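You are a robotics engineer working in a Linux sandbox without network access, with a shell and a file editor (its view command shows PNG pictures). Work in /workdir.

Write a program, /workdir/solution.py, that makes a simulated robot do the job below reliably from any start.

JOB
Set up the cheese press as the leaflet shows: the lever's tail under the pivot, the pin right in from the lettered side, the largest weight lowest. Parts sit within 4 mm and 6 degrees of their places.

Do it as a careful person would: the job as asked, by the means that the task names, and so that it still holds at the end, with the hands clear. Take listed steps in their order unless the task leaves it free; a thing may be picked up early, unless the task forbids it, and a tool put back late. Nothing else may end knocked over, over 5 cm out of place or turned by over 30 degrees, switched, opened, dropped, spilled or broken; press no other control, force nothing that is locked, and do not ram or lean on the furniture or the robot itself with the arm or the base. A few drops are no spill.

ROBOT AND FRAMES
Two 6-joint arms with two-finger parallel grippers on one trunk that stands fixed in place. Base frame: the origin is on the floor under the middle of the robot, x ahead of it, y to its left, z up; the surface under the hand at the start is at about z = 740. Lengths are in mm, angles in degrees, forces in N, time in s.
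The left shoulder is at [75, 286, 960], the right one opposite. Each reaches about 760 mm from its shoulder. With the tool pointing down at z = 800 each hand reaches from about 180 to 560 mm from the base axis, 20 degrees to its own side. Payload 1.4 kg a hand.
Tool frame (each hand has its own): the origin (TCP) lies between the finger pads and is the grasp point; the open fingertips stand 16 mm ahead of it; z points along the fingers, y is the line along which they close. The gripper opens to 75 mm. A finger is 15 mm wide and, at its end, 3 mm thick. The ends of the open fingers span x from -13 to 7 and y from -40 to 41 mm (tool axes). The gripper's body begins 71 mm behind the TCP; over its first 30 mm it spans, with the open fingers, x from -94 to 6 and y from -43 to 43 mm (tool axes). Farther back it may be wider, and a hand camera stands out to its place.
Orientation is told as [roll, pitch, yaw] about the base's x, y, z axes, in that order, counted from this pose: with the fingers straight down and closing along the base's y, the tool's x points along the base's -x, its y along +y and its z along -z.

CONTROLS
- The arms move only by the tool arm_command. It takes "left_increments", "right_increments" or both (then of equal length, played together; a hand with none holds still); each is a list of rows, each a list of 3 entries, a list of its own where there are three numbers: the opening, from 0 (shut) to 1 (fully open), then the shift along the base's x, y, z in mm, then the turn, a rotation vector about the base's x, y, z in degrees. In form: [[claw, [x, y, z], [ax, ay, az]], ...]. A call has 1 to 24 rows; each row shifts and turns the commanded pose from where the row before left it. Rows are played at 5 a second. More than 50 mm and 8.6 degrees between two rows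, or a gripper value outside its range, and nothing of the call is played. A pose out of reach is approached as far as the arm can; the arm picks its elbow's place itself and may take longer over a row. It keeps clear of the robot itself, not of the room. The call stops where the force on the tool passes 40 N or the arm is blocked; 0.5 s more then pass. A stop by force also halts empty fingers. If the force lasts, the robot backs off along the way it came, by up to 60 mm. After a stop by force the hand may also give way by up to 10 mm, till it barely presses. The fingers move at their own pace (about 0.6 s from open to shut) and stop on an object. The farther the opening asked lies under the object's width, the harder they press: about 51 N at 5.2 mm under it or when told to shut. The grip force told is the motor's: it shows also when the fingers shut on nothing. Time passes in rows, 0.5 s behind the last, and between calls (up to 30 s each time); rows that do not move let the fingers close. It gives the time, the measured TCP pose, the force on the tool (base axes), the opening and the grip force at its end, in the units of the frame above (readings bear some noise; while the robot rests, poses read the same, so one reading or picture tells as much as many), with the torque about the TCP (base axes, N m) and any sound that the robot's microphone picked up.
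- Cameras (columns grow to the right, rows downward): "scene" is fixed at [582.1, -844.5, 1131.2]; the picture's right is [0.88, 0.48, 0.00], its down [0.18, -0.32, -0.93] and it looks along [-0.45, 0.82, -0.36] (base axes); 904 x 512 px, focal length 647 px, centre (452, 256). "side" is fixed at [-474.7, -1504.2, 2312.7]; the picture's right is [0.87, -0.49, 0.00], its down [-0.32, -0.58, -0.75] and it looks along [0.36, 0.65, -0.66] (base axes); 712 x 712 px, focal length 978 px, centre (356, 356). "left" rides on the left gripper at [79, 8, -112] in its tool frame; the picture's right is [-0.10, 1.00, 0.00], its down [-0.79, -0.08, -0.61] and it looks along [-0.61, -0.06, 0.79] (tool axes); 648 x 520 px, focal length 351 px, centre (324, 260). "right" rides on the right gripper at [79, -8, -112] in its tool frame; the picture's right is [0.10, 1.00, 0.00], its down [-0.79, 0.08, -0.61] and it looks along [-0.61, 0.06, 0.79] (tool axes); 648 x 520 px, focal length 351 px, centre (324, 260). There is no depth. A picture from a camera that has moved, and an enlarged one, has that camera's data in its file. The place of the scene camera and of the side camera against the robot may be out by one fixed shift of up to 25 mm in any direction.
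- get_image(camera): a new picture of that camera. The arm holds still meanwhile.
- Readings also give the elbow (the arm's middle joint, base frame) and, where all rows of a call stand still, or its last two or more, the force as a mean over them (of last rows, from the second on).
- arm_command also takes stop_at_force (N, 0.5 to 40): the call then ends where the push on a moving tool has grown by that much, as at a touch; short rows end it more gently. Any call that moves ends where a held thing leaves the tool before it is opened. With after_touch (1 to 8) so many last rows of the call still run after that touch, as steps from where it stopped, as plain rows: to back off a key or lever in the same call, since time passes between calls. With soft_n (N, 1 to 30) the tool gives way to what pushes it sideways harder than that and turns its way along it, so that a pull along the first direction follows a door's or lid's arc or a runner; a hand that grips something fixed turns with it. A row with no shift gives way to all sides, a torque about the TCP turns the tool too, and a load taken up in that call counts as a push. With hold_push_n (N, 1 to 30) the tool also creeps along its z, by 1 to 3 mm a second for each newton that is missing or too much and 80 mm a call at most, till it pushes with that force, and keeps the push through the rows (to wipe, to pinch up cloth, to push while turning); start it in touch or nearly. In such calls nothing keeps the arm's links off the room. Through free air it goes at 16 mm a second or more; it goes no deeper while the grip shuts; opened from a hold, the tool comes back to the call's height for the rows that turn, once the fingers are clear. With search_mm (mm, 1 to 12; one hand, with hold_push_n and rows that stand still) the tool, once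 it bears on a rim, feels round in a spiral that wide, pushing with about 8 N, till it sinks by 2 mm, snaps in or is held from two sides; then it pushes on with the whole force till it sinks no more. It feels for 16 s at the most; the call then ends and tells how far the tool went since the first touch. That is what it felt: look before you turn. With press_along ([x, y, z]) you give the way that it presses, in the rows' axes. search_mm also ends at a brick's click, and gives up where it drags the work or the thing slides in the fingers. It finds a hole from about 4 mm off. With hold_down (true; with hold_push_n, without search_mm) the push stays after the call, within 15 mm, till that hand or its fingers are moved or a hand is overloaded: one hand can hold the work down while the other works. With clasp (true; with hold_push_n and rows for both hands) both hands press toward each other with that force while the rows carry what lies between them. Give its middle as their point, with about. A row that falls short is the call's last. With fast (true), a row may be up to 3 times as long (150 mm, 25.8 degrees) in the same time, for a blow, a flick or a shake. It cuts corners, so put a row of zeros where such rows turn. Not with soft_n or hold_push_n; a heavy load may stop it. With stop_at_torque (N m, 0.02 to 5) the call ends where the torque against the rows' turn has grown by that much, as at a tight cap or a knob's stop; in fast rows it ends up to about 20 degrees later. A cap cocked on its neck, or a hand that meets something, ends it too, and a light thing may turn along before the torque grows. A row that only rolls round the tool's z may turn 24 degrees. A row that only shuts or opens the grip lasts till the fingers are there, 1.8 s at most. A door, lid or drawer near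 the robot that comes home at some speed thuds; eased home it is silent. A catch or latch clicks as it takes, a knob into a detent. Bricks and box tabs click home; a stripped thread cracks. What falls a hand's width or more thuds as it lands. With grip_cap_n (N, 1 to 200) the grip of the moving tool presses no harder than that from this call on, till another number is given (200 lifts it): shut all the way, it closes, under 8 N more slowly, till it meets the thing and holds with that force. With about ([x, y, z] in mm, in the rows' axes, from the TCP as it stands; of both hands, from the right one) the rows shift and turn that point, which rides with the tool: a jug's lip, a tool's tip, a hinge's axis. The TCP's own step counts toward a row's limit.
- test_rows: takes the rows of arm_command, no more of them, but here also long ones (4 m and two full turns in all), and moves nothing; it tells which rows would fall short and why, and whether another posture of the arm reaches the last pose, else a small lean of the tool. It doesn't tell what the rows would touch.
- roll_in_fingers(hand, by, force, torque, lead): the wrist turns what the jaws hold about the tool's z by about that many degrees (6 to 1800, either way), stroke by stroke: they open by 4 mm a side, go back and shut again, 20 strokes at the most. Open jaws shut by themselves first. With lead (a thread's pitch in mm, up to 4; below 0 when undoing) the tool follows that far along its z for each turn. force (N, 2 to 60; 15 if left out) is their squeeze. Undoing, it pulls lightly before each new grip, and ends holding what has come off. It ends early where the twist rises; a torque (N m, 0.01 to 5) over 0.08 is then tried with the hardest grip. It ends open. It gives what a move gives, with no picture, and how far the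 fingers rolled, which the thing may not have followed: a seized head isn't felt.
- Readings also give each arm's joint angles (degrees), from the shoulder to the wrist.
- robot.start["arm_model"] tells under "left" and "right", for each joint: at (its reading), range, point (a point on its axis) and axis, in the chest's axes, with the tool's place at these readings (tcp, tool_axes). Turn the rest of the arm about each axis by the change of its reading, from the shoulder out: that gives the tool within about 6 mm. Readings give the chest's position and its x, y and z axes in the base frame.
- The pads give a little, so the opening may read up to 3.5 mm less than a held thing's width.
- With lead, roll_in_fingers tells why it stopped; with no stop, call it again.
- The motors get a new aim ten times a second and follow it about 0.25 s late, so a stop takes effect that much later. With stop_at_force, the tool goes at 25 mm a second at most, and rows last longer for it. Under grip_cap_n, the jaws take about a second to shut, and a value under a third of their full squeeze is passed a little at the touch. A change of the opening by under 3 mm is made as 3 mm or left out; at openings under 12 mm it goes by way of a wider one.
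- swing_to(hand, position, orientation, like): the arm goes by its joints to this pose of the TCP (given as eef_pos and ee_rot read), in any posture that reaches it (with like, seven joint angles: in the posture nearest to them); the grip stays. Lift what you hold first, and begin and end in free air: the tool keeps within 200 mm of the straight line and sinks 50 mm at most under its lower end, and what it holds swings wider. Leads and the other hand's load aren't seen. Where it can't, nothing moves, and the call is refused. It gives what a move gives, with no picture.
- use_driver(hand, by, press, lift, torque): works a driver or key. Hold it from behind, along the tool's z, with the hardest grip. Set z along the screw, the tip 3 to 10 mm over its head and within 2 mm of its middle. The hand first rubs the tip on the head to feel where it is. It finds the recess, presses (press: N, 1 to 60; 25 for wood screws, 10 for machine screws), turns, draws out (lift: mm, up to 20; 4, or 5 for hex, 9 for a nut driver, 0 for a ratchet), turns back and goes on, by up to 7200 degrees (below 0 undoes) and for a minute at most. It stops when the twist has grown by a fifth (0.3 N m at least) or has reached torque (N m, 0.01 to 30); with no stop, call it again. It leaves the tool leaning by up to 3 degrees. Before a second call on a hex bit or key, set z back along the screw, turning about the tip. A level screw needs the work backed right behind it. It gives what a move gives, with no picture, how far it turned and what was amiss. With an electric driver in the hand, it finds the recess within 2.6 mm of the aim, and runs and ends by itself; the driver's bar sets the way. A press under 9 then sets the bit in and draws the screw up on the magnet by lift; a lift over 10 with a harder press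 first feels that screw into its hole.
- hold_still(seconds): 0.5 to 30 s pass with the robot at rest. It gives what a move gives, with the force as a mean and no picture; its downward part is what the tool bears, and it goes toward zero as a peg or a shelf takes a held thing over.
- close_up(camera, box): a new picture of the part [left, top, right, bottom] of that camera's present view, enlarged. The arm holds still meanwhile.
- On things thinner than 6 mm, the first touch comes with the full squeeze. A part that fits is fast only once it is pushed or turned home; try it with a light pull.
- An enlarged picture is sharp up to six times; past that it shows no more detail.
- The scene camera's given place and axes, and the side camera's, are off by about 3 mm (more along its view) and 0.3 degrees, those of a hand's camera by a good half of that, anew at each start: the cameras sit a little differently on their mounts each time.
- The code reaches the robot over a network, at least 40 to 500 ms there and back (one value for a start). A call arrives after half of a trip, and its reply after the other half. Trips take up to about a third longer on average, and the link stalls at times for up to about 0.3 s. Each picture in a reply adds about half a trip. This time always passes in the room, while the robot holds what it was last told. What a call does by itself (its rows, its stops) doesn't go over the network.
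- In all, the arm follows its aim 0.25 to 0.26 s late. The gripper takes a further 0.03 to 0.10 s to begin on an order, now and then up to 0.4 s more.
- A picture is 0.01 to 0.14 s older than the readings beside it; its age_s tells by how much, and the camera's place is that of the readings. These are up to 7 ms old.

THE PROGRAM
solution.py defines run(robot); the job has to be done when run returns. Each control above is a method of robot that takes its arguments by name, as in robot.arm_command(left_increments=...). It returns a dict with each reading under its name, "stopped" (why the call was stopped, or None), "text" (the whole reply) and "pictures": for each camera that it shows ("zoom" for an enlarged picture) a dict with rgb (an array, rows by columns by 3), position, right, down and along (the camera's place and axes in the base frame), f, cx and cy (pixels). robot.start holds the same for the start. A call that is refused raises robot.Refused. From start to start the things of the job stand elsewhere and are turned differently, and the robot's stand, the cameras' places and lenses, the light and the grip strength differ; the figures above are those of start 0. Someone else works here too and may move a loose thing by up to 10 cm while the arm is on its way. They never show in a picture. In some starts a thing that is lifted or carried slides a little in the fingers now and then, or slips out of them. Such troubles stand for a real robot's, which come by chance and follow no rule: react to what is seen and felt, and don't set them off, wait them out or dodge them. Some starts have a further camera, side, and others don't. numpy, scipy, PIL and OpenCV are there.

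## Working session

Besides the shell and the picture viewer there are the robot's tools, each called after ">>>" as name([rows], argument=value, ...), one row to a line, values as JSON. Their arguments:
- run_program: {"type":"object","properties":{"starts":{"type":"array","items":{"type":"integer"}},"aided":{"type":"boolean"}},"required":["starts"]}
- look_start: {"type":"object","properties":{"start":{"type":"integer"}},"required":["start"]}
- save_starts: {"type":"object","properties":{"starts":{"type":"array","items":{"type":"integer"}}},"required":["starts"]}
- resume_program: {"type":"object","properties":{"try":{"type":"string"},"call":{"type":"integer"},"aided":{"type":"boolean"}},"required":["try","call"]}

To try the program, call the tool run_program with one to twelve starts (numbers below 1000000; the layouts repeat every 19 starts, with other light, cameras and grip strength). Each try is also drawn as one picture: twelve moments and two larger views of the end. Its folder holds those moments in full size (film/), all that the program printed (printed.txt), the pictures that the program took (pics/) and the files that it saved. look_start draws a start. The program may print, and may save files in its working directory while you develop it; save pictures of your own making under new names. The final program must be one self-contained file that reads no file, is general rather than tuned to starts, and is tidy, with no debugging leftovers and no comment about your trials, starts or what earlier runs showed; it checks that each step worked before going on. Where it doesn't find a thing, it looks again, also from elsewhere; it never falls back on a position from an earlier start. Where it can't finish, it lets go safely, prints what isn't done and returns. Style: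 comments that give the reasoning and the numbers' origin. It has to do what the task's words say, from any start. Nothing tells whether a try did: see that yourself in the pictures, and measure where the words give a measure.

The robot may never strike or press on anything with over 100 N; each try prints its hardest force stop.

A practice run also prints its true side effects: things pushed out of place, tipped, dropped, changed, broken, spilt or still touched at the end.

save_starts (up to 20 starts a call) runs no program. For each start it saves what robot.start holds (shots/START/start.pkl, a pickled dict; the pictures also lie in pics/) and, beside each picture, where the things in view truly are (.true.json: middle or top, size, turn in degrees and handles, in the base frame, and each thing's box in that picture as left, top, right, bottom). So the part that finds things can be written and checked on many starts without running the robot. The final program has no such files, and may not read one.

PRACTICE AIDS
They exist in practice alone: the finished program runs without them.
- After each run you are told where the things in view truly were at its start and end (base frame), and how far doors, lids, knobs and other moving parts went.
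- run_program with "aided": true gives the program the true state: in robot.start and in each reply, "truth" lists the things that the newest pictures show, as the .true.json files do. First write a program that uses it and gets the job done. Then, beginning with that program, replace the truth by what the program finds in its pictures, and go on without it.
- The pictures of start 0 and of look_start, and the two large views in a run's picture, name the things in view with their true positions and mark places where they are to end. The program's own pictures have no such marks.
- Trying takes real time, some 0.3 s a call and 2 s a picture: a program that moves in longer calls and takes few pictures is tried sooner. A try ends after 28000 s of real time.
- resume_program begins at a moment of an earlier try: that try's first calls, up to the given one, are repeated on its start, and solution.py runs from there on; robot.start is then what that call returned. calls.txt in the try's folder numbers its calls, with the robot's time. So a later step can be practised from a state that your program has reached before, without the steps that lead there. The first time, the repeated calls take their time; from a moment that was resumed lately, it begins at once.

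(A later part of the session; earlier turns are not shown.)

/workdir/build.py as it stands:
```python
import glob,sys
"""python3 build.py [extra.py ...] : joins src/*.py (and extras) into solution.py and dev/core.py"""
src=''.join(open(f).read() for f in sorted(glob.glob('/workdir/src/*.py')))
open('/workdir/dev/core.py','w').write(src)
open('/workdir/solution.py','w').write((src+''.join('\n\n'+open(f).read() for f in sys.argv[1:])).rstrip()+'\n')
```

```bash
cd /workdir && cat src/f_world.py src/g_press.py src/h_planner.py
```

```text
# ------------------------------------------------------------------------------- finding and tracking

class World(Belief):
    """Finds the things in pictures and follows them."""
    GOOD = 0.5      # true fits mostly have a quality over 0.6, chance fits under 0.4
    SURE = 0.35     # the worth of one very good fit of a whole thing, or of two fair ones

    def solids(self, view, skip):
        """All that may stand in the way, in camera axes."""
        camera = inv(self.pose(view.camera))
        solids = [(SHAPES[name], camera @ self.pose(name), 0.5) for name in self.things() if name != skip]
        for hand in HANDS:
            joints, opening = self.posture[hand]
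            solids.append((Balls(self.chains[hand].balls(joints)), camera, 5))
            if hand != skip:
                solids.append((hand_shape(opening), camera @ self.pose(hand), 2 if hand in view.camera else 8))
        return solids + [(TRUNK, camera @ self.chest, 5)]

    def fit(self, view, name):
        pose, rows = self.relative(name, view.camera)
        cov = rows @ self.cov @ rows.T + spread(0.5, 0.4)
        return Fit(view, name, pose, cov, self.solids(view, name))

    def study(self, view):
        """Correct the belief from a picture; gives the fits of all things that should show in it.

        The plainest things go first: they correct the camera and so narrow the search for the rest.
        """
        self.assume(view.posture)
        camera = inv(self.pose(view.camera))
        lengths = {name: Outline(view, SHAPES[name], camera @ self.pose(name), self.solids(view, name), 60).length
                   for name in self.things()}
        names = [name for name in sorted(lengths, key=lengths.get, reverse=True) if lengths[name] > Fit.LEAST]
        fits = {}
        for name in names + names:
            if name not in fits or not fits[name].taken and any(fit.taken for fit in fits.values()):
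                fits[name] = fit = self.fit(view, name)
                fit.taken = fit.quality > self.GOOD and self.observe(fit)
        return fits

    def floor(self, points, skip=None):
        """Height of what lies under these points: table, parts board or the press's board."""
        heights = np.full(points.shape[:-1], TABLE)
        for name, (x0, x1, y, z) in FLOORS.items():
            if name in self.mean and name != skip:
                local = apply(inv(self.pose(name)), points)
                heights[(local[..., 0] > x0) & (local[..., 0] < x1) & (abs(local[..., 1]) < y)] = TABLE + z
        return heights

    def uncovered(self, view, name, height):
        """1 where the picture shows the level at this height, 0 where something known is in the way."""
        camera = self.pose(view.camera)
        pixels = np.stack(np.meshgrid(*(np.arange(2, size, 5) for size in view.size)), -1)
        rays = np.dstack([(pixels - view.centre) / view.focal, np.ones(pixels.shape[:2])])
        depths = (camera[2, 3] - height) / np.maximum(-rays @ camera[2, :3], 0.05)
        covered = hidden((rays * depths[..., None]).reshape(-1, 3), np.zeros(3), self.solids(view, name))
        return cv2.resize(np.float32(~covered).reshape(depths.shape), tuple(view.size))

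    def candidates(self, view, name, rests, low, high):
        """Sweep the thing over a part of the table; gives the few poses that the picture supports best."""
        shape, camera = SHAPES[name], inv(self.pose(view.camera))
        step = np.clip(shape.radius / 11, 2.5, 14)
        places = np.stack(np.meshgrid(*(spaced(a, b, step) for a, b in zip(low, high)), TABLE), -1).reshape(-1, 3)
        if name not in (*FLOORS, 'leaflet'):
            places[:, 2] = self.floor(places)
        mask = self.uncovered(view, name, TABLE + 12 + apply(rests[0], shape.paint)[:, 2].mean())
        tint, found = np.dstack([view.colour(name) * mask, mask]), []
        around = np.vstack([circle(r * shape.radius, 0, 0.7 * shape.radius) for r in (0.2, 0.7)]) + Z * 10
        places = places[view.read(tint, view.project(apply(camera, places[:, None] + around)))[..., 0].any(1)]
        if not len(places):
            return [], step
        origins, cells = apply(camera, places), places[:, :2] // max(120, 1.5 * shape.radius) @ [1, 100]
        for rest in rests:
            turned = frame(turn=camera[:3, :3]) @ rest
            skin = origins[:, None] + apply(turned, thinned(shape.paint, 16))
            coloured, seen = view.read(tint, view.project(skin)).mean(1).T
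            likely = (seen > 0.25) & (coloured > 0.5 * seen)
            for cell in np.unique(cells[likely]):
                chosen = np.flatnonzero((cells == cell) & likely)
                middle = origins[chosen[norm(origins[chosen] - origins[chosen].mean(0)).argmin()]]
                outline = Outline(view, shape, frame(middle) @ turned, count=120)
                if outline.length > Fit.LEAST:
                    pixels = view.project(origins[chosen, None] + outline.points - middle)
                    scores = outline.edge_score(pixels, 0.7 * step * view.focal / norm(middle), mask)
                    scores = scores * np.sqrt(outline.share) + 0.3 * coloured[chosen] / seen[chosen]
                    found += [(scores[i], frame(places[chosen[i]]) @ rest) for i in np.argsort(-scores)[:3]]
        poses = []
        for _, pose in sorted(found, key=lambda entry: -entry[0])[:60]:
            corners = thinned(shape.skin, 8)
            if all(norm(apply(pose, corners) - apply(other, corners)).mean() > 3 * step for other in poses):
                poses.append(pose)
        return poses[:4], step

    def find(self, name, views, rests, doubt, low=(120, -640), high=(820, 640)):
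        """Search the pictures for a thing and enter it where they agree best.

        Doubt is the standard deviation of its height and of its tilt from one of the rests.
        """
        best, most = None, 0
        for view in views:
            self.assume(view.posture)
            poses, step = self.candidates(view, name, rests, low, high)
            for pose in poses:
                twin = self.copy()
                twin.set(name, pose, spread([100, 100, doubt[0]], [doubt[1], doubt[1], 8]))
                # Where it lies in the picture is known to a step, however far off the camera may be.
                twin.constrain(name, view.camera, twin.relative(name, view.camera)[0], [step, step, 3 * step], 90)
                merit = twin.support(view, name, 0.3)
                if merit:
                    merit += sum(twin.support(other, name, 0.15) for other in views if other is not view)
                if merit > most:
                    best, most = twin, merit
            if most > self.SURE:
                break
        if best:
            vars(self).update(vars(best))
        return best is not None

    def support(self, view, name, least):
        """Take in what a picture shows of one thing, if at least this share of it; gives how much that is worth."""
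        self.assume(view.posture)
        fit = self.fit(view, name)
        taken = fit.quality > self.GOOD and fit.share > least and self.observe(fit)
        return (fit.quality - self.GOOD) * fit.share if taken else 0


def upright_rests(name):
    """The thing on its foot, turned in steps that move its rim by about a search step."""
    period = 0 if name in ROUND else 180 if name in ('plunger', 'left board', 'right board') else 360
    step = np.clip(600 / SHAPES[name].radius, 3, 10)
    return [raised(spin(yaw), 9 * (name == 'pin')) for yaw in spaced(0, period, step)[:-1 if period else None]]


def tilted_rests(name):
    """A round thing with one side on something: a board's edge, a peg or another part."""
    poses = [spin(yaw) @ frame(turn=tilt * X) for tilt in (12, 24, 36) for yaw in range(0, 360, 30)]
    return [raised(pose, -apply(pose, SHAPES[name].skin)[:, 2].min() - 4) for pose in poses]


# --------------------------------------------------------------------------- grips and places of the parts

ORDER = ('pan', 'plate', 'mold', 'follower', 'plunger', 'lever', 'pin', *WEIGHTS)     # the leaflet's steps
# The stack on the press's axis: what a part sits in, the height of its foot over the table, how deep it
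# goes in, and the gap round it.
STACK = {'pan': ('base', 22, 9, 1.0), 'plate': ('pan', 26, 14, 1.5), 'mold': ('plate', 31, 15, 1.3),
         'follower': ('mold', 76, 23, 1.0), 'plunger': ('follower', 88, 24, 0.5)}
PIVOT = np.array([-83.0, 0, 0])     # under the pivot, in the base's axes
HOLE = np.array([0, 0, 62.0])       # the middle of the plunger's holes, in its axes
PAD = np.array([-2.0, 0, 9])        # the middle of the finger pads, in the tool's axes
TIPS = np.array([[5.3, 0, 15.8], [-5.6, 0, 15.8]])
HOVER = 48.0                        # from so far the fingertips clear the top of any part by 10 mm

Grip = namedtuple('Grip', 'pose width cost')    # the tool's pose in the part's axes


def pinches(place, closing, width, cost=0.0):
    """Grips whose fingertips come down to a place: either way round, and leaning more or less to reach far."""
    grips = []
    for y in (closing, -closing):
        for lean in (-15, 0, 12, 22, 30, 37, 43, 48):
            axes = np.transpose([np.cross(y, -Z), y, -Z]) @ rot(-lean * Y)
            depth = ((TIPS - PAD) @ axes[2]).min()
            grips.append(Grip(frame(place - depth * Z - axes @ PAD, axes), width, cost + (lean / 40) ** 2))
    return grips


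# Wide parts are taken by their wall.  The lever balances near x = 55, and the pin must be held far back
# on its head if the fingers are not to meet the plunger first.
GRIPS = {'pan': pinches([0, 60.6, 6.5], Y, 3.2), 'plate': pinches([0, 49.5, 10], Y, 3),
         'mold': pinches([0, 44.85, 52], Y, 3.7), 'follower': pinches([0, 0, 18], Y, 40),
         'plunger': pinches([0, 0, 48], Y, 34) + pinches([0, 0, 40], X, 28, 0.7),
         'lever': [grip for x in (40, 55, 70, 85, 100, 115) for grip in pinches([x, 0, 10], Y, 16, ((x - 55) / 35) ** 2)],
         'pin': [grip for x in (-9, -12, -15, -18) for grip in pinches([x, 0, -6], Y, 20.8, ((x + 9) / 7) ** 2)],
         **{name: pinches([0, 0, 2.5], Y, 2 * radius) for name, radius in WEIGHTS.items()}}


def opening_to_take(width):
    return min(75, width + 18)


def opening_to_leave(width):
    """A finger outside the plate's wall has only 4 mm of room in the pan."""
    return min(75, width + (6 if width < 10 else 12))


def backed(tools, distance):
    """Tool poses drawn back from a grip: upwards, as far as the plane between the fingers allows."""
    y, z = tools[..., :3, 1], tools[..., :3, 2]
    tools = tools.copy()
    tools[..., :3, 3] += distance * unit(Z - y * y[..., 2:] - 0.05 * z)
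    return tools


def likenesses(name):
    """Turns after which a part looks the same."""
    if name == 'pin':
        return hinge(np.zeros(3), X, np.arange(0, 360, 60))
    return spin(np.arange(0, 360, 15 if name in ROUND else 180 if name == 'plunger' else 360))


def liberties(name):
    """Turns that do not matter once a part is in its place, and what each costs."""
    if name == 'pin':
        rolls = np.arange(-45, 46, 15)
        return hinge(np.zeros(3), X, rolls), abs(rolls) / 15
    turns = likenesses(name) if name in ROUND else frame()[None]
    return turns, np.zeros(len(turns))


def drop_route(seat, depth):
    """Straight down: from well over the rim, by way of just over it, to the seat."""
    return np.array([seat @ frame(Z * height) for height in (depth + 20, depth + 10, depth + 3, 0)])


def route_home(world, name):
    """The poses by which a part goes to its place, as the press stands now."""
    base = world.pose('base')
    if name in STACK:
        below, height, depth, gap = STACK[name]
        # Use some of the gap to come back towards the axis, so that errors do not add up.
        place = world.relative(below, 'base')[0][:3, 3] * [1, 1, 0]
        place -= unit(place) * min(norm(place), 0.4 * gap)
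        return drop_route(base @ frame(place + Z * height) @ spin(angle_about(Z, X, place - PIVOT)), depth)
    if name in WEIGHTS:
        height = 26 + 14 * list(WEIGHTS).index(name)
        return drop_route(world.pose('lever') @ frame([SPIKE, 0, height]), 74 - height)
    plunger = world.relative('plunger', 'base')[0]
    if name == 'pin':
        seat = base @ plunger @ frame(HOLE - 17 * Y, 90 * Z)
        return np.array([seat @ frame(-X * back) for back in (60, 52, 45, 0)])
    # The lever drops into the fork with its tail short of the post.  Then it slides under the pivot with
    # its tail 4 degrees down, which leaves 5 mm above and below.
    place = apply(plunger, HOLE) - 12 * Z
    fork, seat = (base @ frame(place, yaw * Z) for yaw in (yaw_of(plunger), angle_about(Z, X, place - PIVOT)))
    dipped = seat @ frame(2.8 * Z, -4 * Y)
    return np.array([*drop_route(fork @ frame(35 * X), 26)[:3], dipped @ frame(33 * X), dipped @ frame(8 * X), seat])


# ---------------------------------------------------------------------------------------- planning

# A part goes home, turned by `pose`, or it is put down at `pose` to be taken again in another grip.
Plan = namedtuple('Plan', 'cost hand grip likeness home pose')


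class Planner:
    """Chooses hands, grips and ways.  A cost of 1 is a slight drawback; one of 4 is near the limit."""
    REGRIP = 7.0    # the cost of putting a part down on the way
    WIDE = 20.0     # room wanted in passing: the arm's error, and the corners that it cuts

    def __init__(self, world):
        self.world, self.fixtures = world, [(TRUNK, world.chest)]

    def obstacles(self, skip):
        return self.fixtures + [(SHAPES[name], self.world.pose(name)) for name in self.world.things() if name != skip]

    @staticmethod
    def gaps(balls, obstacles):
        """Room round each ball (..., 4), told up to 30 mm."""
        centres, radii = balls[..., :3].reshape(-1, 3), balls[..., 3].ravel()
        gaps = np.minimum(centres[:, 2] - TABLE - radii, 30)
        for shape, pose in obstacles:
            near = norm(centres - apply(pose, shape.middle)) < shape.radius + radii + 30
            if near.any():
                gaps[near] = np.minimum(gaps[near], shape.distance(apply(inv(pose), centres[near])) - radii[near])
        return gaps.reshape(balls.shape[:-1])

    def body(self, hand, joints, carried):
        """The arm's balls, with those that its tool carries, at these joint readings."""
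        world, chain = self.world, self.world.chains[hand]
        true = world.bent(hand, joints)
        balls = np.concatenate([chain.balls(true), np.broadcast_to(carried, true.shape[:-1] + carried.shape)], -2)
        balls[..., -len(carried):, :3] = apply(chain.tool(true), carried[:, :3])
        balls[..., :3] = apply(world.mean[hand + ' root'], balls[..., :3])
        return balls

    def strain(self, hand, tools):
        """The cost of holding the tool at these poses, for the joints' limits and the arm's reach."""
        joints, spare = self.world.joints_for(hand, tools)
        freedom = self.world.chains[hand].freedom(joints)
        cost = ((15 - freedom).clip(0) / 7) ** 2 + ((35 - spare).clip(0) / 16) ** 2
        return np.where((freedom < 2.5) | (spare < 4), np.inf, cost), joints

    def handling(self, hand, name, routes, grips, opening):
        """The cost of each route (r, s, 4, 4) of a part in each grip, with the move to or from its last pose."""
        costs, obstacles = np.full((len(routes), len(grips)), np.inf), self.obstacles(name)
        for index, grip in enumerate(grips):
            tools = routes @ grip.pose
            strain, joints = self.strain(hand, np.concatenate([tools, backed(tools[:, -1:], HOVER)], 1))
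            able = np.isfinite(strain).all(1)
            if able.any():
                carried = hand_balls(opening(grip.width), HANDS[hand])
                balls = self.body(hand, joints[able], carried)
                gaps = self.gaps(balls, obstacles)
                if opening is opening_to_take:
                    own = SHAPES[name].distance(apply(grip.pose, carried[:, :3])) - carried[:, 3]
                    gaps[..., -len(own):] = np.minimum(gaps[..., -len(own):], own + 5)
                # The fingertips are steered by sight; the farther a part is from them, the more room it needs.
                far = norm(balls[0, 0, :, :3] - apply(tools[able][0, 0], TIPS[0]))
                wanted, least = np.minimum(0.15 * far - 1, self.WIDE), np.minimum(0.04 * far - 2, 5)
                lack = ((wanted - gaps) / (wanted - least)).max((1, 2)).clip(0)
                costs[able, index] = np.where(lack > 1, np.inf, 4 * lack ** 2 + strain[able].max(1))
        return costs

    def spots(self, name):
        """Poses in which a part can stand firmly on the boards or on the table between them."""
        world, shape = self.world, SHAPES[name]
        covered = np.vstack([apply(world.pose(floor), SHAPES[floor].skin) for floor in FLOORS if floor in world.mean])
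        low, high = covered.min(0) + 25, covered.max(0) - 25
        places = np.stack(np.meshgrid(spaced(low[0], high[0], 35), spaced(low[1], high[1], 35), 0), -1).reshape(-1, 3)
        places[:, 2] = world.floor(places)
        level = world.floor(places[:, None] + circle(min(shape.radius, 45), 0, 15)) == places[:, 2:]
        rests = spin(np.arange(0, 360, 20)) @ frame(-np.r_[shape.middle[:2], shape.skin[:, 2].min()])
        poses = np.array([frame(place) @ rest for place in places[level.all(1)] for rest in rests])
        # Raised by 15 mm, a part is still within 12 mm of any block that it would stand on or touch.
        skin = apply(poses, thinned(shape.skin, 120)) + 15 * Z
        bounds = ConvexHull(covered[:, :2]).equations
        within = (skin[..., :2] @ bounds[:, :2].T + bounds[:, 2]).max((1, 2)) < -5
        return poses[within & (self.gaps(np.insert(skin, 3, 0, -1), self.obstacles(name)).min(1) > 12)]

    def choose(self, name, holder=None, home=True):
        """The best way on for a part that lies about, or that a hand holds in a grip (hand, grip)."""
        world, grips, like = self.world, GRIPS[name], likenesses(name)
        starts = {}     # for each hand: grips, their costs at the start, and the likenesses that give those
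        if holder:
            starts[holder[0]] = [holder[1]], np.zeros(1), like[:1]
        for hand in () if holder else HANDS:
            costs = self.handling(hand, name, (world.pose(name) @ like)[:, None], grips, opening_to_take)
            starts[hand] = grips, costs.min(0) + [grip.cost for grip in grips], like[costs.argmin(0)]

        def best(routes, extras, poses, home):
            plans = [Plan(np.inf, *[None] * 5)]
            for hand, (grips, costs, likes) in starts.items():
                able = np.flatnonzero(np.isfinite(costs))
                totals = self.handling(hand, name, routes, [grips[i] for i in able], opening_to_leave)
                totals += costs[able] + extras[:, None]
                if totals.size:
                    route, grip = np.unravel_index(totals.argmin(), totals.shape)
                    plans.append(Plan(totals.min(), hand, grips[able[grip]], likes[able[grip]], home, poses[route]))
            return min(plans, key=lambda plan: plan.cost)

        plans = []
        if home:
            turns, extras = liberties(name)
            routes = route_home(world, name) @ turns[:, None]
            plans.append(best(routes, extras, turns, True))
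        if not home or plans[0].cost > self.REGRIP:
            spots = self.spots(name)[:, None]
            onward = np.full(len(spots), np.inf if home else 0)
            for hand in HANDS if home else ():
                ends = (self.handling(hand, name, routes, grips, opening_to_leave) + extras[:, None]).min(0)
                able = np.flatnonzero(np.isfinite(ends))
                again = self.handling(hand, name, spots, [grips[i] for i in able], opening_to_take)
                totals = again + ends[able] + [grips[i].cost for i in able]
                onward = np.minimum(onward, totals.min(1, initial=np.inf))
            spots, onward = spots[np.isfinite(onward)], onward[np.isfinite(onward)]
            way = norm(spots[:, 0, :3, 3] - world.pose(name)[:3, 3]) / 1000
            plans.append(best(spots, onward + way + self.REGRIP, spots[:, 0], False))
        plan = min(plans, key=lambda plan: plan.cost)
        if not np.isfinite(plan.cost):
            raise Failure(f'no hand can reach the {name} and bring it on')
        return plan

    def way(self, hand, tool, opening, load=None):
        """Joint readings by way of which the tool comes to a pose: the lowest clear ones, or the least tight."""
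        world, chain = self.world, self.world.chains[hand]
        other = next(name for name in HANDS if name != hand)
        parked = self.body(other, world.posture[other][0], hand_balls(75, HANDS[other]))
        obstacles = self.obstacles(load) + [(Balls(parked), frame())]
        carried = np.vstack([hand_balls(width, HANDS[hand]) for width in {opening, round(world.posture[hand][1])}])
        if load:
            skin = apply(world.relative(load, hand)[0], thinned(SHAPES[load].skin, 150))
            carried = np.vstack([carried, np.insert(skin, 3, 0, -1)])
        tools = np.array([world.pose(hand), tool])

        def lifted(pose, pull, height):
            """Joint readings for the pose at a height, leaning outwards if it is hard to reach there."""
            pose = frame([pull, 0, height - pose[2, 3]]) @ pose
            leans = np.arange(0, 41, 5)
            axis = unit(np.cross(pose[:3, 3] - chain.points[0], Z))
            strain, joints = self.strain(hand, hinge(pose[:3, 3], axis, leans) @ pose)
            return joints[(strain + (leans / 20) ** 2).argmin()] if np.isfinite(strain).any() else None

        ends = np.array([world.posture[hand][0], world.joints_for(hand, tool)[0].clip(chain.low + 2, chain.high - 2)])
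        end_balls = self.body(hand, ends, carried)
        end_gaps = self.gaps(end_balls, obstacles)
        ways, top = [ends], tools[:, 2, 3].max()
        for pull in (0, -50, 50, -100):
            for height in np.arange(top, max(top + 70, 1040), 22):
                ups = [lifted(pose, pull, height) for pose in tools]
                if all(up is not None for up in ups):
                    ways.append(np.array([ends[0], *ups, ends[1]]))
        best, least = None, np.inf
        for way in ways:
            joints = np.vstack([np.linspace(a, b, 2 + int(abs(b - a).max() / 2)) for a, b in zip(way, way[1:])])
            balls = self.body(hand, joints, carried)
            # Near either end a ball needs no more room than it has there.
            wanted = (end_gaps[:, None] - 2 + 0.3 * (norm(balls[..., :3] - end_balls[:, None, :, :3]) - 40).clip(0)).min(0)
            lack = (np.minimum(wanted, self.WIDE) - self.gaps(balls, obstacles)).max()
            if lack < least - 1:
                best, least = way, lack
            if least < 1:
                break
        if least > 0.75 * self.WIDE:
            raise Failure(f'the {hand} arm has no clear way')
        return best
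```

```bash
cd /workdir && cat src/i_arm.py src/j_job.py dev/hooks.py dev/dv.py dev/truthlib.py dev/ed.py
```

```text
# ------------------------------------------------------------------------------------------ motion

class Arm:
    """Moves one arm along joint readings.

    A joint follows its aim with an offset, from the weight that it bears, and with slack, from its
    friction.  So the aim is: wanted reading + offset + as much lead as takes up the slack.
    """
    SLACK = np.array([0.13, 0.3, 0.25, 0.55, 0.45, 0.5])    # half of what each joint loses when it reverses
    QUICK, GENTLE = 34.0, 6.0                               # greatest steps of a row, in mm

    def __init__(self, robot, world, hand):
        self.robot, self.world, self.hand, self.chain = robot, world, hand, world.chains[hand]
        self.aim, self.opening = tool_pose(robot.start, hand), 75.0
        self.offset, self.lead = np.zeros(6), np.zeros(6)

    @property
    def joints(self):
        return self.world.posture[self.hand][0]

    def row_to(self, joints):
        """The row that aims at these joint readings."""
        joints = (joints + self.lead).clip(self.chain.low + 1.2, self.chain.high - 1.2)
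        before, self.aim = self.aim, nudged(self.chain.tool(joints), self.offset)
        step = difference(before, self.aim)
        return [self.opening / 75, step[:3].tolist(), step[3:].tolist()]

    def still(self, count):
        return [[self.opening / 75, [0, 0, 0], [0, 0, 0]]] * count

    def send(self, rows):
        reply = self.robot.arm_command(**{self.hand + '_increments': rows})
        self.world.assume(self.world.posture_of(reply))
        if reply['stopped'] or any('out of reach' in key for key in reply):
            # The aim has then been taken back to about where the tool is.
            self.row_to(self.joints)
            raise Failure(f"the {self.hand} arm stopped short: {reply['stopped'] or 'out of reach'}")

    def follow(self, legs, pace, free=True):
        """Go along lines of joint readings, easing in and out of each, and let the arm come to rest.

        Only a move that ends in free air tells the offset anew.
        """
        calls = [[]]
        for leg in legs:
            tools = self.chain.tool(leg)
            steps = np.array([difference(a, b) for a, b in zip(tools, tools[1:])])
            length = np.pi / 2 * len(steps) * max(norm(steps[:, :3]).max(), 5.5 * norm(steps[:, 3:]).max()) / pace
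            pieces = int(length // 19) + 1
            eased = (1 - np.cos(np.linspace(0, np.pi, int(length / pieces) + 3))) / 2
            for piece in range(pieces if length > 0.01 else 0):
                shares = (piece + eased) / pieces * len(steps)
                joints = np.transpose([np.interp(shares, np.arange(len(leg)), column) for column in leg.T])
                if len(calls[-1]) + len(eased) > 22:
                    calls.append([])
                for before, after in zip(joints, joints[1:]):
                    self.lead = (self.lead + 25 * (after - before)).clip(-self.SLACK, self.SLACK)
                    calls[-1].append(self.row_to(after))
        calls[-1] += self.still(3)
        for rows in calls:
            self.send(rows)
        if free:
            self.offset = difference(self.chain.tool(self.joints + self.lead), self.aim)

    def travel(self, way):
        self.follow([np.linspace(a, b, 5) for a, b in zip(way, way[1:])], self.QUICK)

    def glide(self, *tools, free=True):
        """Move the tool gently in straight lines."""
        tools = [self.world.pose(self.hand), *tools]
        legs = [self.world.joints_for(self.hand, np.array([between(a, b, share) for share in np.linspace(0, 1, 7)]))[0]
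                for a, b in zip(tools, tools[1:])]
        self.follow(legs, self.GENTLE, free)

    def relax(self):
        """Stop pressing on what the tool touches."""
        self.follow([np.array([self.chain.solve(nudged(self.aim, -self.offset))[0] - self.lead, self.joints])], self.GENTLE, False)

    def grip(self, opening):
        """Move the fingers; gives the opening that they come to."""
        self.opening = opening
        self.send(self.still(4))
        return self.world.posture[self.hand][1]


# ----------------------------------------------------------------------------------------- the job

class Job:
    # Tool poses (x, y, z, lean, yaw) from which the left hand sees its half of the table; the right hand
    # takes their mirror images.  They pass over the press's post and short of the leaflet.
    LOOKOUTS = [(330, 300, 1020, 15, 0), (400, 440, 1005, 0, -75), (440, 290, 1000, 0, -90), (400, 150, 1000, 0, -100)]
    PARKING = (260, 430, 1000, 0, 0)

    def __init__(self, robot):
        self.robot, self.world = robot, World(robot.start)
        self.planner = Planner(self.world)
        self.arms = {hand: Arm(robot, self.world, hand) for hand in HANDS}
        self.parked, self.done = set(), []

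    # Looking

    def picture(self, camera):
        return View(camera, self.robot.get_image(camera=camera)['pictures'][camera], self.world.posture)

    def go_to(self, hand, tool, opening, load=None):
        for other in HANDS.keys() - self.parked - {hand}:
            self.park(other)
        self.parked.discard(hand)
        way = self.planner.way(hand, tool, opening, load)
        self.arms[hand].opening = 0 if load else opening
        self.arms[hand].travel(way)

    @staticmethod
    def lookout(hand, x, y, z, lean, yaw):
        return frame([x, HANDS[hand] * y, z], rot(HANDS[hand] * yaw * Z) @ rot(-lean * Y) @ DOWN)

    def park(self, hand):
        if hand not in self.parked:
            way = self.planner.way(hand, self.lookout(hand, *self.PARKING), 75)
            self.arms[hand].opening = 75
            self.arms[hand].travel(way)
            self.parked.add(hand)

    def survey(self):
        """Look over the table with both hands, and find everything on it."""
        world, views = self.world, {hand: [] for hand in HANDS}
        for hand in reversed(HANDS):
            for lookout in self.LOOKOUTS:
                self.go_to(hand, self.lookout(hand, *lookout), 75)
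                views[hand].append(self.picture(hand))
                world.support(views[hand][-1], hand, 0)     # the fingers tell how the camera sits
        self.park('left')
        left, right = views['left'] + views['right'], views['right'] + views['left']
        scene, now = self.picture('scene'), world.posture
        # Large plain things come first and put the arms right.  Then the boards tell where the rest can lie.
        stages = [((8, 3), [('mold', right), ('follower', right), ('pan', left), ('plate', left), ('lever', left)]),
                  ((0.5, 0.1), [('base', right[3::-1] + left[:4]), ('right board', right[:4]), ('left board', left[:4])]),
                  ((2, 2), [(name, right) for name in (*WEIGHTS, 'pin', 'plunger', 'holder')]),
                  ((0.5, 0.1), [('leaflet', [scene] + left[::-1])])]
        for doubt, searches in stages:
            for name, pictures in searches:
                half = {'right board': {'high': (820, 0)}, 'left board': {'low': (120, 0)}}.get(name, {})
                if not world.find(name, pictures, upright_rests(name), doubt, **half) and name in ROUND:
                    world.find(name, pictures, tilted_rests(name), (6, 7))
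            for view in right + [scene]:
                world.study(view)
        world.assume(now)
        self.planner.fixtures += [(shape, world.pose(name)) for name, shape in RESTS.items() if name in world.mean]

    def look(self, hand, *names):
        """Take a picture with a hand's camera; gives the fits.  These things may have shifted a little."""
        for name in names:
            self.world.loosen(name, spread(0.3, 0.3))
        self.view = self.picture(hand)
        return self.world.study(self.view)

    def seen(self, fits, name, shift=6, turn=8):
        """Whether the last picture shows the thing, if need be somewhat off its place."""
        if name in fits and fits[name].taken:
            return True
        twin = self.world.copy()
        twin.loosen(name, spread(shift, turn))
        if not twin.support(self.view, name, 0.1):
            return False
        vars(self.world).update(vars(twin))
        return True

    def find_near(self, name, views):
        """Search round the place where a thing was: someone may have moved it by 100 mm."""
        place = self.world.pose(name)[:2, 3]
        doubt = (0.5, 0.1) if name in FLOORS else (2, 2)
        return (self.world.find(name, views, upright_rests(name), doubt, place - 150, place + 150) or
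                name in ROUND and self.world.find(name, views, tilted_rests(name), (6, 7), place - 150, place + 150))

    def search(self, name):
        """Look for a thing from all lookouts."""
        world = self.world
        for hand in sorted(HANDS, key=lambda hand: -HANDS[hand] * (world.pose(name)[1, 3] if name in world.mean else 0)):
            views = []
            for lookout in self.LOOKOUTS:
                self.go_to(hand, self.lookout(hand, *lookout), 75)
                self.look(hand)
                views.append(self.view)
            now, doubt = world.posture, (0.5, 0.1) if name in FLOORS else (2, 2)
            found = (world.find(name, views, upright_rests(name), doubt) or
                     name in ROUND and world.find(name, views, tilted_rests(name), (6, 7)))
            world.assume(now)
            if found:
                return
        raise Failure(f'the {name} is nowhere to be seen')

    # Handling

    def take(self, name, plan):
        """Grip a part and lift it."""
        world, hand, grip, arm = self.world, plan.hand, plan.grip, self.arms[plan.hand]
        world.mean[name] = world.mean[name] @ plan.likeness
        self.go_to(hand, backed(world.pose(name) @ grip.pose, HOVER), opening_to_take(grip.width))
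        for distance in (HOVER, 22, 0, 0):
            if not self.seen(self.look(hand, name), name):
                if distance < HOVER:
                    arm.glide(backed(world.pose(hand), HOVER - distance))
                    self.look(hand)
                if not self.find_near(name, [self.view]):
                    self.search(name)
                raise Failure(f'the {name} has moved')
            tool = world.pose(name) @ grip.pose
            if distance == HOVER:
                arm.glide(backed(tool, 22))
            elif distance or norm(world.pose(hand)[:3, 3] - tool[:3, 3]) > 1.2:
                arm.glide(tool)
            else:
                break
        width = arm.grip(0)
        world.attach(name, hand)
        world.loosen(name, spread(1.5, 2.5))
        arm.glide(backed(world.pose(hand), HOVER))
        if abs(width - grip.width + 1) > 5 or not self.seen(self.look(hand, name), name):
            raise Failure(f'the {name} did not come with the fingers')

    def tool_for(self, name, hand, pose):
        """Where the tool has to be for the part that it holds to have this pose."""
        return pose @ inv(self.world.relative(name, hand)[0])

    def miss(self, name, pose):
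        """How the part would have to move, in its own axes, to have this pose."""
        return difference(frame(), inv(self.world.pose(name)) @ pose)

    def watch(self, name, hand):
        """Look at the held part and at where it is to go."""
        fits = self.look(hand, name, *self.done[-1:])
        if not self.seen(fits, name):
            raise Failure(f'the {name} has slipped')
        return fits

    def bring(self, name, plan):
        """Carry the held part to its place, or to where it is to be put down, and let go."""
        world, hand, arm = self.world, plan.hand, self.arms[plan.hand]

        def route():
            return route_home(world, name) @ plan.pose if plan.home else drop_route(plan.pose, 5)[[0, 2, 3]]

        self.go_to(hand, self.tool_for(name, hand, route()[0]), plan.grip.width, name)
        self.watch(name, hand)
        last = len(route()) - 1
        for stage in range(1, last):
            for _ in range(4):
                arm.glide(self.tool_for(name, hand, route()[stage]))
                self.watch(name, hand)
                ahead = unit(self.miss(name, route()[stage + 1])[:3] - self.miss(name, route()[stage])[:3])
                miss = self.miss(name, route()[stage])
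                if stage == 1 and plan.home or norm(np.cross(miss[:3], ahead)) < 0.6:
                    break
        for push in (1.5, 3, 5):
            seat = route()[-1]
            ahead = X if name == 'pin' and plan.home else -Z
            arm.glide(self.tool_for(name, hand, seat @ frame(push * ahead)), free=False)
            self.watch(name, hand)
            if self.miss(name, route()[-1])[:3] @ ahead < (1.2 if push < 5 and name == 'pin' else 2.5):
                break
        else:
            arm.glide(self.tool_for(name, hand, route()[-2]))
            raise Failure(f'the {name} does not go in')
        arm.relax()
        arm.grip(opening_to_leave(plan.grip.width))
        world.attach(name, 'base' if plan.home else None)
        world.loosen(name, spread(0.8, 1.5))
        arm.glide(backed(world.pose(hand), HOVER))
        if not self.seen(self.look(hand, name, *self.done[-1:]), name):
            raise Failure(f'the {name} is not where it was left')

    def install(self, name):
        world = self.world
        for _ in range(8):
            try:
                if name not in world.mean:
                    self.search(name)
                hand = world.parent[name]
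                if hand in HANDS:
                    grip = Grip(world.relative(hand, name)[0], self.width, 0)
                    plan = self.planner.choose(name, (hand, grip))
                    self.bring(name, plan)
                    if plan.home:
                        self.done.append(name)
                        return
                else:
                    plan = self.planner.choose(name)
                    self.width = plan.grip.width
                    self.take(name, plan)
            except Failure as trouble:
                print(f'{name}: {trouble}')
                if 'moved' not in str(trouble):
                    raise
        raise Failure(f'the {name} would not go to its place')


def run(robot):
    job = Job(robot)
    try:
        job.survey()
        for name in ORDER:
            job.install(name)
    except Failure as trouble:
        print(f'Not done: {", ".join(name for name in ORDER if name not in job.done)} ({trouble})')
        return
    for hand in HANDS:
        job.park(hand)
# ---- development hooks (not part of the final program)
import pickle as _pk, time as _tm, sys as _sy
_sy.path.insert(0, '/workdir/dev')
from truthlib import truths as _truths
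np.set_printoptions(suppress=True, precision=1, linewidth=200)
_LOG = open('log.txt', 'w'); _REC = open('rec.pkl', 'wb'); _T0 = _tm.time(); _S = {'t': 0, 'n': 0, 'truth': {}, 'pic': None, 'calls': 0}
def _log(*a): print('%4.0f %5.1f c%d' % (_tm.time() - _T0, _S['t'], _S['calls']), *a, file=_LOG, flush=True)
def _rec(*a): _pk.dump(a, _REC); _REC.flush()
class _Robot:
    def __init__(s, r): s.r = r; s.start = r.start; s.Refused = r.Refused; _rec('start', {k: v for k, v in r.start.items()})
    def __getattr__(s, k):
        def call(**kw):
            rep = getattr(s.r, k)(**kw); _S['t'] = rep.get('t', _S['t']); _S['calls'] += 1
            if 'truth' in rep: _S['truth'].update(_truths(rep['truth']))
            if rep.get('pictures'):
                p = dict(list(rep['pictures'].values())[0]); p['rgb'] = cv2.imencode('.png', p['rgb'])[1]; _S['n'] += 1
                _rec('pic', _S['n'], kw, p, dict(_S['truth']))
            else:
                _rec('call', k, kw, {a: b for a, b in rep.items() if a not in ('pictures', 'truth')})
                if rep['stopped'] or any('out of reach' in a for a in rep): _log('STOP', rep['text'][:600].replace('\n', ' | '))
            _S['rep'] = rep if not rep.get('pictures') else _S.get('rep')
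            return rep
        return call
def _state(w): return {k: getattr(w, k) for k in ('mean', 'parent', 'slot', 'cov', 'posture')}
def _wrap(cls, name, before=None, after=None):
    f = getattr(cls, name)
    def g(s, *a, **k):
        x = before(s, *a, **k) if before else None
        try: r = f(s, *a, **k)
        except Failure as e: _log('FAIL in', name, e); raise
        if after: after(s, r, x, *a, **k)
        return r
    setattr(cls, name, g)
def _short(n): return n.split()[0][:5] + ('B' if 'board' in n else '')
_wrap(Job, 'look', lambda s, *a: _rec('state', _S['n'] + 1, _state(s.world), a),
      lambda s, r, x, *a: _log('look#%d' % _S['n'], a[0][0], ' '.join(f"{_short(n)}:{f.quality:.2f}{'' if f.taken else '!'}" for n, f in r.items())))
_wrap(Job, 'miss', None, None)
def _after_watch(s, r, x, name, hand):
    try:
        seat = route_home(s.world, name)[-1]; p = s.world.pose(name); d = difference(frame(), inv(seat) @ p)
        if name in ROUND: d[3:] = np.r_[np.degrees(np.cross(Z, (inv(seat) @ p)[:3, 2]))[:2], 0]
        T = _S['truth']; tr = ''
        if name in T and 'base' in T: tr = 'truth-base %s est-base %s' % ((inv(T['base']) @ T[name])[:3, 3], s.world.relative(name, 'base')[0][:3, 3])
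        _log('   vs seat', d, tr, 'F', _S['rep'].get(hand + '_wrist_force'))
    except Exception as e: _log('hook', repr(e))
_wrap(Job, 'watch', None, _after_watch)
def _after_follow(s, r, x, legs, pace, free=True):
    e = s.joints - legs[-1][-1]; d = difference(s.chain.tool(legs[-1][-1]), s.chain.tool(s.joints))
    _rec('move', s.hand, legs[0][0], legs[-1][-1], s.joints, x, (s.offset, s.lead), free, pace)
    _log(' move', s.hand[0], 'dq', legs[-1][-1] - legs[0][0], 'err mm', d[:3], 'q', np.array2string(e, precision=2), '' if free else 'touch')
_wrap(Arm, 'follow', lambda s, *a, **k: (s.offset, s.lead), _after_follow)
_wrap(Arm, 'grip', None, lambda s, r, x, o: _log(' grip', o, '->', r))
_wrap(Planner, 'choose', None, lambda s, p, x, n, *a, **k: _log('PLAN', n, p.hand, 'cost %.1f' % p.cost, 'home' if p.home else 'down %s' % p.pose[:3, 3], 'pad', apply(p.grip.pose, PAD), 'lean %.0f' % np.degrees(np.arcsin(-p.grip.pose[2, 0]))))
_wrap(Planner, 'way', None, None)
_wrap(World, 'find', None, lambda s, r, x, n, *a, **k: _log('find', n, r, s.pose(n)[:3, 3] if r else '', _S['truth'][n][:3, 3] if n in _S['truth'] else ''))
_wrap(Job, 'take', lambda s, n, p: _log('== take', n), lambda s, r, x, n, p: _log('   in hand off', difference(frame(), s.world.relative(n, p.hand)[0] @ p.grip.pose)))
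_wrap(Job, 'bring', lambda s, n, p: _log('== bring', n), lambda s, r, x, n, p: _after_watch(s, r, x, n, p.hand))
_run = run
def run(robot):
    try: _run(_Robot(robot))
    finally: _log('END')
from core import *
import pickle,time,sys
from mont import mont
NAMES={'cheese press base':'base','whey pan':'pan','draining plate':'plate','cheese mold':'mold','curd follower':'follower','forked plunger':'plunger','press lever':'lever','plunger pin':'pin','large iron weight':'large weight','medium iron weight':'medium weight','small iron weight':'small weight','cheese press leaflet':'leaflet'}
def truths(truth):
    P={}
    for t in truth:
        n=NAMES.get(t['name'])
        if t['name'].endswith('parts board'): n='right board' if t['size'][2]>20 else 'left board'
        if n=='pin': P[n]=frame(t['centre'],[0,0,t['yaw']+90])@frame([-12,0,0])
        elif n=='leaflet': P[n]=frame(t['centre'],[0,0,t['yaw']+90])@frame([-96.5,0,-t['size'][2]/2])
        elif n: P[n]=frame(t['centre'],[0,0,t['yaw']])@frame([{'base':-50,'lever':-49}.get(n,0),0,-t['size'][2]/2])
    return P
def overlay(w,view,rgb,scale=1,names=None,fits=None):
    w=w.copy(); w.assume(view.posture)
    im=cv2.resize(rgb,None,fx=scale,fy=scale,interpolation=cv2.INTER_CUBIC); cam=inv(w.pose(view.camera))
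    for n in names or w.things():
        pose=fits[n].pose if fits and n in fits else cam@w.pose(n)
        o=Outline(view,solids_shape(n,view),pose,w.solids(view,n))
        for u in (view.project(o.points)+.5)*scale-.5: cv2.circle(im,(int(u[0]*16),int(u[1]*16)),10,(255,0,0),-1,cv2.LINE_AA,4)
    return im
def load(path):
    L=pickle.load(open(path,'rb')); st=L[0][1]; w=World(st); V=[]; P=truths(st['truth'])
    for e in L:
        if e[0]=='pic':
            v=View(e[1],e[3],w.posture_of(e[4])); v.rgb=e[3]['rgb']; V.append(v)
    for e in L:
        if e[0]=='pic': P.update(truths(e[5]['truth']))
    S={}
    for c in ('right','left','scene'):
        S[c]=View(c,st['pictures'][c],w.posture_of(st)); S[c].rgb=st['pictures'][c]['rgb']
    return w,V,S,P
def records(run):
    out=[]
    with open(f'/workdir/runs/{run}/rec.pkl','rb') as f:
        while True:
            try: out.append(pickle.load(f))
            except (EOFError,pickle.UnpicklingError): return out
def at_look(R,n):
    """world as it was before look n, the view, and the truth"""
    w=World(R[0][1]); st=next(r for r in R if r[0]=='state' and r[1]==n); vars(w).update(copy.deepcopy(st[2]))
    r=next(r for r in R if r[0]=='pic' and r[1]==n); p=dict(r[3]); p['rgb']=cv2.imdecode(p['rgb'],-1)
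    v=View(r[2]['camera'],p,w.posture); v.rgb=p['rgb']
    return w,v,r[4]
import numpy as np
from scipy.spatial.transform import Rotation
def frame(p=(0,0,0),t=(0,0,0)):
    T=np.eye(4); T[:3,:3]=Rotation.from_rotvec(t,degrees=True).as_matrix(); T[:3,3]=p; return T
NAMES={'cheese press base':'base','whey pan':'pan','draining plate':'plate','cheese mold':'mold','curd follower':'follower','forked plunger':'plunger','press lever':'lever','plunger pin':'pin','large iron weight':'large weight','medium iron weight':'medium weight','small iron weight':'small weight','cheese press leaflet':'leaflet'}
def truths(truth):
    P={}
    for t in truth:
        n=NAMES.get(t['name'])
        if t['name'].endswith('parts board'): n='right board' if t['size'][2]>20 else 'left board'
        if n=='pin': P[n]=frame(t['centre'],[0,0,t['yaw']+90])@frame([-12,0,0])
        elif n=='leaflet': P[n]=frame(t['centre'],[0,0,t['yaw']+90])@frame([-96.5,0,-t['size'][2]/2])
        elif n: P[n]=frame(t['centre'],[0,0,t['yaw']])@frame([{'base':-50,'lever':-49}.get(n,0),0,-t['size'][2]/2])
    return P
def sub(f,a,b,n=1):
    f='/workdir/src/'+f if not f.startswith('/') else f
    s=open(f).read(); assert s.count(a)>=1,(f,a); assert n==0 or s.count(a)==n,(f,a,s.count(a)); open(f,'w').write(s.replace(a,b))
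def cut(f,a,b,new):
    f='/workdir/src/'+f if not f.startswith('/') else f
    s=open(f).read(); i=s.index(a); j=s.index(b,i+1) if b else len(s); open(f,'w').write(s[:i]+new+s[j:])
```

```bash
cd /workdir && sed -i "s/pickle.dump((data,c,q0)/pickle.dump((data,q0)/" dev/exp1.py && python3 build.py dev/exp1.py && ls runs | tail -5
```

```text
010_start7
010_start9
011_start2
011_start5
011_start9
```

>>> run_program(starts=[5,9,2], aided=true)

```text
start 5: the program ran to its end; ended at 282 s after 125 calls; force stops 0; side effects: none; picture: runs/012_start5/film.png
truly, at the start (base frame, mm): cheese press base middle [446.0, 40.0, 832.0], turned -1.0 degrees; whey pan middle [371.0, 383.0, 759.0], turned -93.0 degrees; draining plate middle [504.0, 275.0, 757.0], turned 174.0 degrees; cheese mold middle [325.0, -166.0, 784.0], turned -12.0 degrees; curd follower middle [485.0, -155.0, 768.0], turned -90.0 degrees; forked plunger middle [570.0, -155.0, 788.0], turned -90.0 degrees; press lever middle [451.0, 494.0, 787.0], turned -3.0 degrees; plunger pin middle [357.0, -267.0, 759.0], turned -90.0 degrees; large iron weight middle [435.0, -267.0, 757.0], turned -90.0 degrees; medium iron weight middle [505.0, -267.0, 757.0], turned -90.0 degrees; small iron weight middle [584.0, -277.0, 757.0], turned -49.0 degrees; cheese press parts board middle [455.0, -205.0, 752.0], turned -90.0 degrees; cheese press parts board middle [448.0, 409.0, 749.0], turned -93.0 degrees; blue t-shirt middle [635.0, -466.0, 768.0], its own corners (two of the hem, then the upper outer ends) [[572.0, -448.0, 742.0], [601.0, -535.0, 742.0], [631.0, -562.0, 741.0], [591.0, -383.0, 741.0]], the middle of its top edge [735.0, -487.0, 742.0], 20% lying open
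truly, at the end (base frame, mm): cheese press base middle [446.0, 40.0, 832.0], turned -1.0 degrees; whey pan middle [371.0, 383.0, 759.0], turned -93.0 degrees; draining plate middle [504.0, 275.0, 757.0], turned 174.0 degrees; cheese mold middle [325.0, -166.0, 784.0], turned -12.0 degrees; curd follower middle [485.0, -155.0, 768.0], turned -90.0 degrees; forked plunger middle [570.0, -155.0, 788.0], turned -90.0 degrees; press lever middle [451.0, 494.0, 787.0], turned -3.0 degrees; plunger pin middle [357.0, -267.0, 759.0], turned -90.0 degrees; large iron weight middle [435.0, -267.0, 757.0], turned -90.0 degrees; medium iron weight middle [505.0, -267.0, 757.0], turned -90.0 degrees; small iron weight middle [584.0, -277.0, 757.0], turned -49.0 degrees; cheese press parts board middle [455.0, -205.0, 752.0], turned -90.0 degrees; cheese press leaflet middle [725.0, 27.0, 873.0], turned -89.0 degrees; cheese press parts board middle [448.0, 409.0, 749.0], turned -93.0 degrees

start 9: the program ran to its end; ended at 245 s after 126 calls; force stops 0; side effects: none; picture: runs/012_start9/film.png
truly, at the start (base frame, mm): cheese press base middle [430.0, -45.0, 832.0], turned -87.0 degrees; whey pan middle [322.0, 238.0, 759.0], turned -91.0 degrees; draining plate middle [477.0, 236.0, 760.0], turned -91.0 degrees; cheese mold middle [320.0, -310.0, 784.0], turned -90.0 degrees; curd follower middle [435.0, -305.0, 768.0], turned -90.0 degrees; forked plunger middle [528.0, -335.0, 788.0], turned 19.0 degrees; press lever middle [398.0, 352.0, 787.0], turned -1.0 degrees; plunger pin middle [307.0, -417.0, 759.0], turned -90.0 degrees; large iron weight middle [385.0, -417.0, 757.0], turned -90.0 degrees; medium iron weight middle [457.0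, -404.0, 757.0], turned 77.0 degrees; small iron weight middle [528.0, -413.0, 757.0], turned -94.0 degrees; cheese press parts board middle [398.0, 267.0, 749.0], turned -91.0 degrees; cheese press parts board middle [405.0, -355.0, 752.0], turned -90.0 degrees
truly, at the end (base frame, mm): cheese press base middle [430.0, -45.0, 832.0], turned -87.0 degrees; whey pan middle [322.0, 238.0, 759.0], turned -91.0 degrees; draining plate middle [477.0, 236.0, 760.0], turned -91.0 degrees; cheese mold middle [320.0, -310.0, 784.0], turned -90.0 degrees; curd follower middle [435.0, -305.0, 768.0], turned -90.0 degrees; forked plunger middle [528.0, -335.0, 788.0], turned 19.0 degrees; press lever middle [398.0, 352.0, 787.0], turned -1.0 degrees; plunger pin middle [307.0, -417.0, 759.0], turned -90.0 degrees; large iron weight middle [385.0, -417.0, 757.0], turned -90.0 degrees; medium iron weight middle [457.0, -404.0, 757.0], turned 77.0 degrees; small iron weight middle [528.0, -413.0, 757.0], turned -94.0 degrees; cheese press leaflet middle [684.0, -80.0, 873.0], turned -95.0 degrees; cheese press parts board middle [398.0, 267.0, 749.0], turned -91.0 degrees; cheese press parts board middle [405.0, -355.0, 752.0], turned -90.0 degrees

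start 2: the program ran to its end; ended at 245 s after 126 calls; force stops 0; side effects: none; picture: runs/012_start2/film.png
truly, at the start (base frame, mm): cheese press base middle [506.0, -51.0, 832.0], turned -88.0 degrees; whey pan middle [419.0, 237.0, 759.0], turned -92.0 degrees; draining plate middle [574.0, 232.0, 760.0], turned -92.0 degrees; cheese mold middle [391.0, -301.0, 784.0], turned 35.0 degrees; curd follower middle [551.0, -282.0, 768.0], turned 108.0 degrees; forked plunger middle [650.0, -343.0, 788.0], turned -26.0 degrees; press lever middle [497.0, 350.0, 787.0], turned -2.0 degrees; plunger pin middle [407.0, -417.0, 759.0], turned -90.0 degrees; large iron weight middle [485.0, -417.0, 757.0], turned -90.0 degrees; medium iron weight middle [555.0, -417.0, 757.0], turned -90.0 degrees; small iron weight middle [644.0, -435.0, 757.0], turned 148.0 degrees; cheese press parts board middle [495.0, 265.0, 749.0], turned -92.0 degrees; cheese press parts board middle [505.0, -355.0, 752.0], turned -90.0 degrees
truly, at the end (base frame, mm): cheese press base middle [506.0, -51.0, 832.0], turned -88.0 degrees; whey pan middle [419.0, 237.0, 759.0], turned -92.0 degrees; draining plate middle [574.0, 232.0, 760.0], turned -92.0 degrees; cheese mold middle [391.0, -301.0, 784.0], turned 35.0 degrees; curd follower middle [551.0, -282.0, 768.0], turned 108.0 degrees; forked plunger middle [650.0, -343.0, 788.0], turned -26.0 degrees; press lever middle [497.0, 350.0, 787.0], turned -2.0 degrees; plunger pin middle [407.0, -417.0, 759.0], turned -90.0 degrees; large iron weight middle [485.0, -417.0, 757.0], turned -90.0 degrees; medium iron weight middle [555.0, -417.0, 757.0], turned -90.0 degrees; small iron weight middle [644.0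, -435.0, 757.0], turned 148.0 degrees; cheese press leaflet middle [773.0, 14.0, 873.0], turned -92.0 degrees; cheese press parts board middle [495.0, 265.0, 749.0], turned -92.0 degrees; cheese press parts board middle [505.0, -355.0, 752.0], turned -90.0 degrees
```

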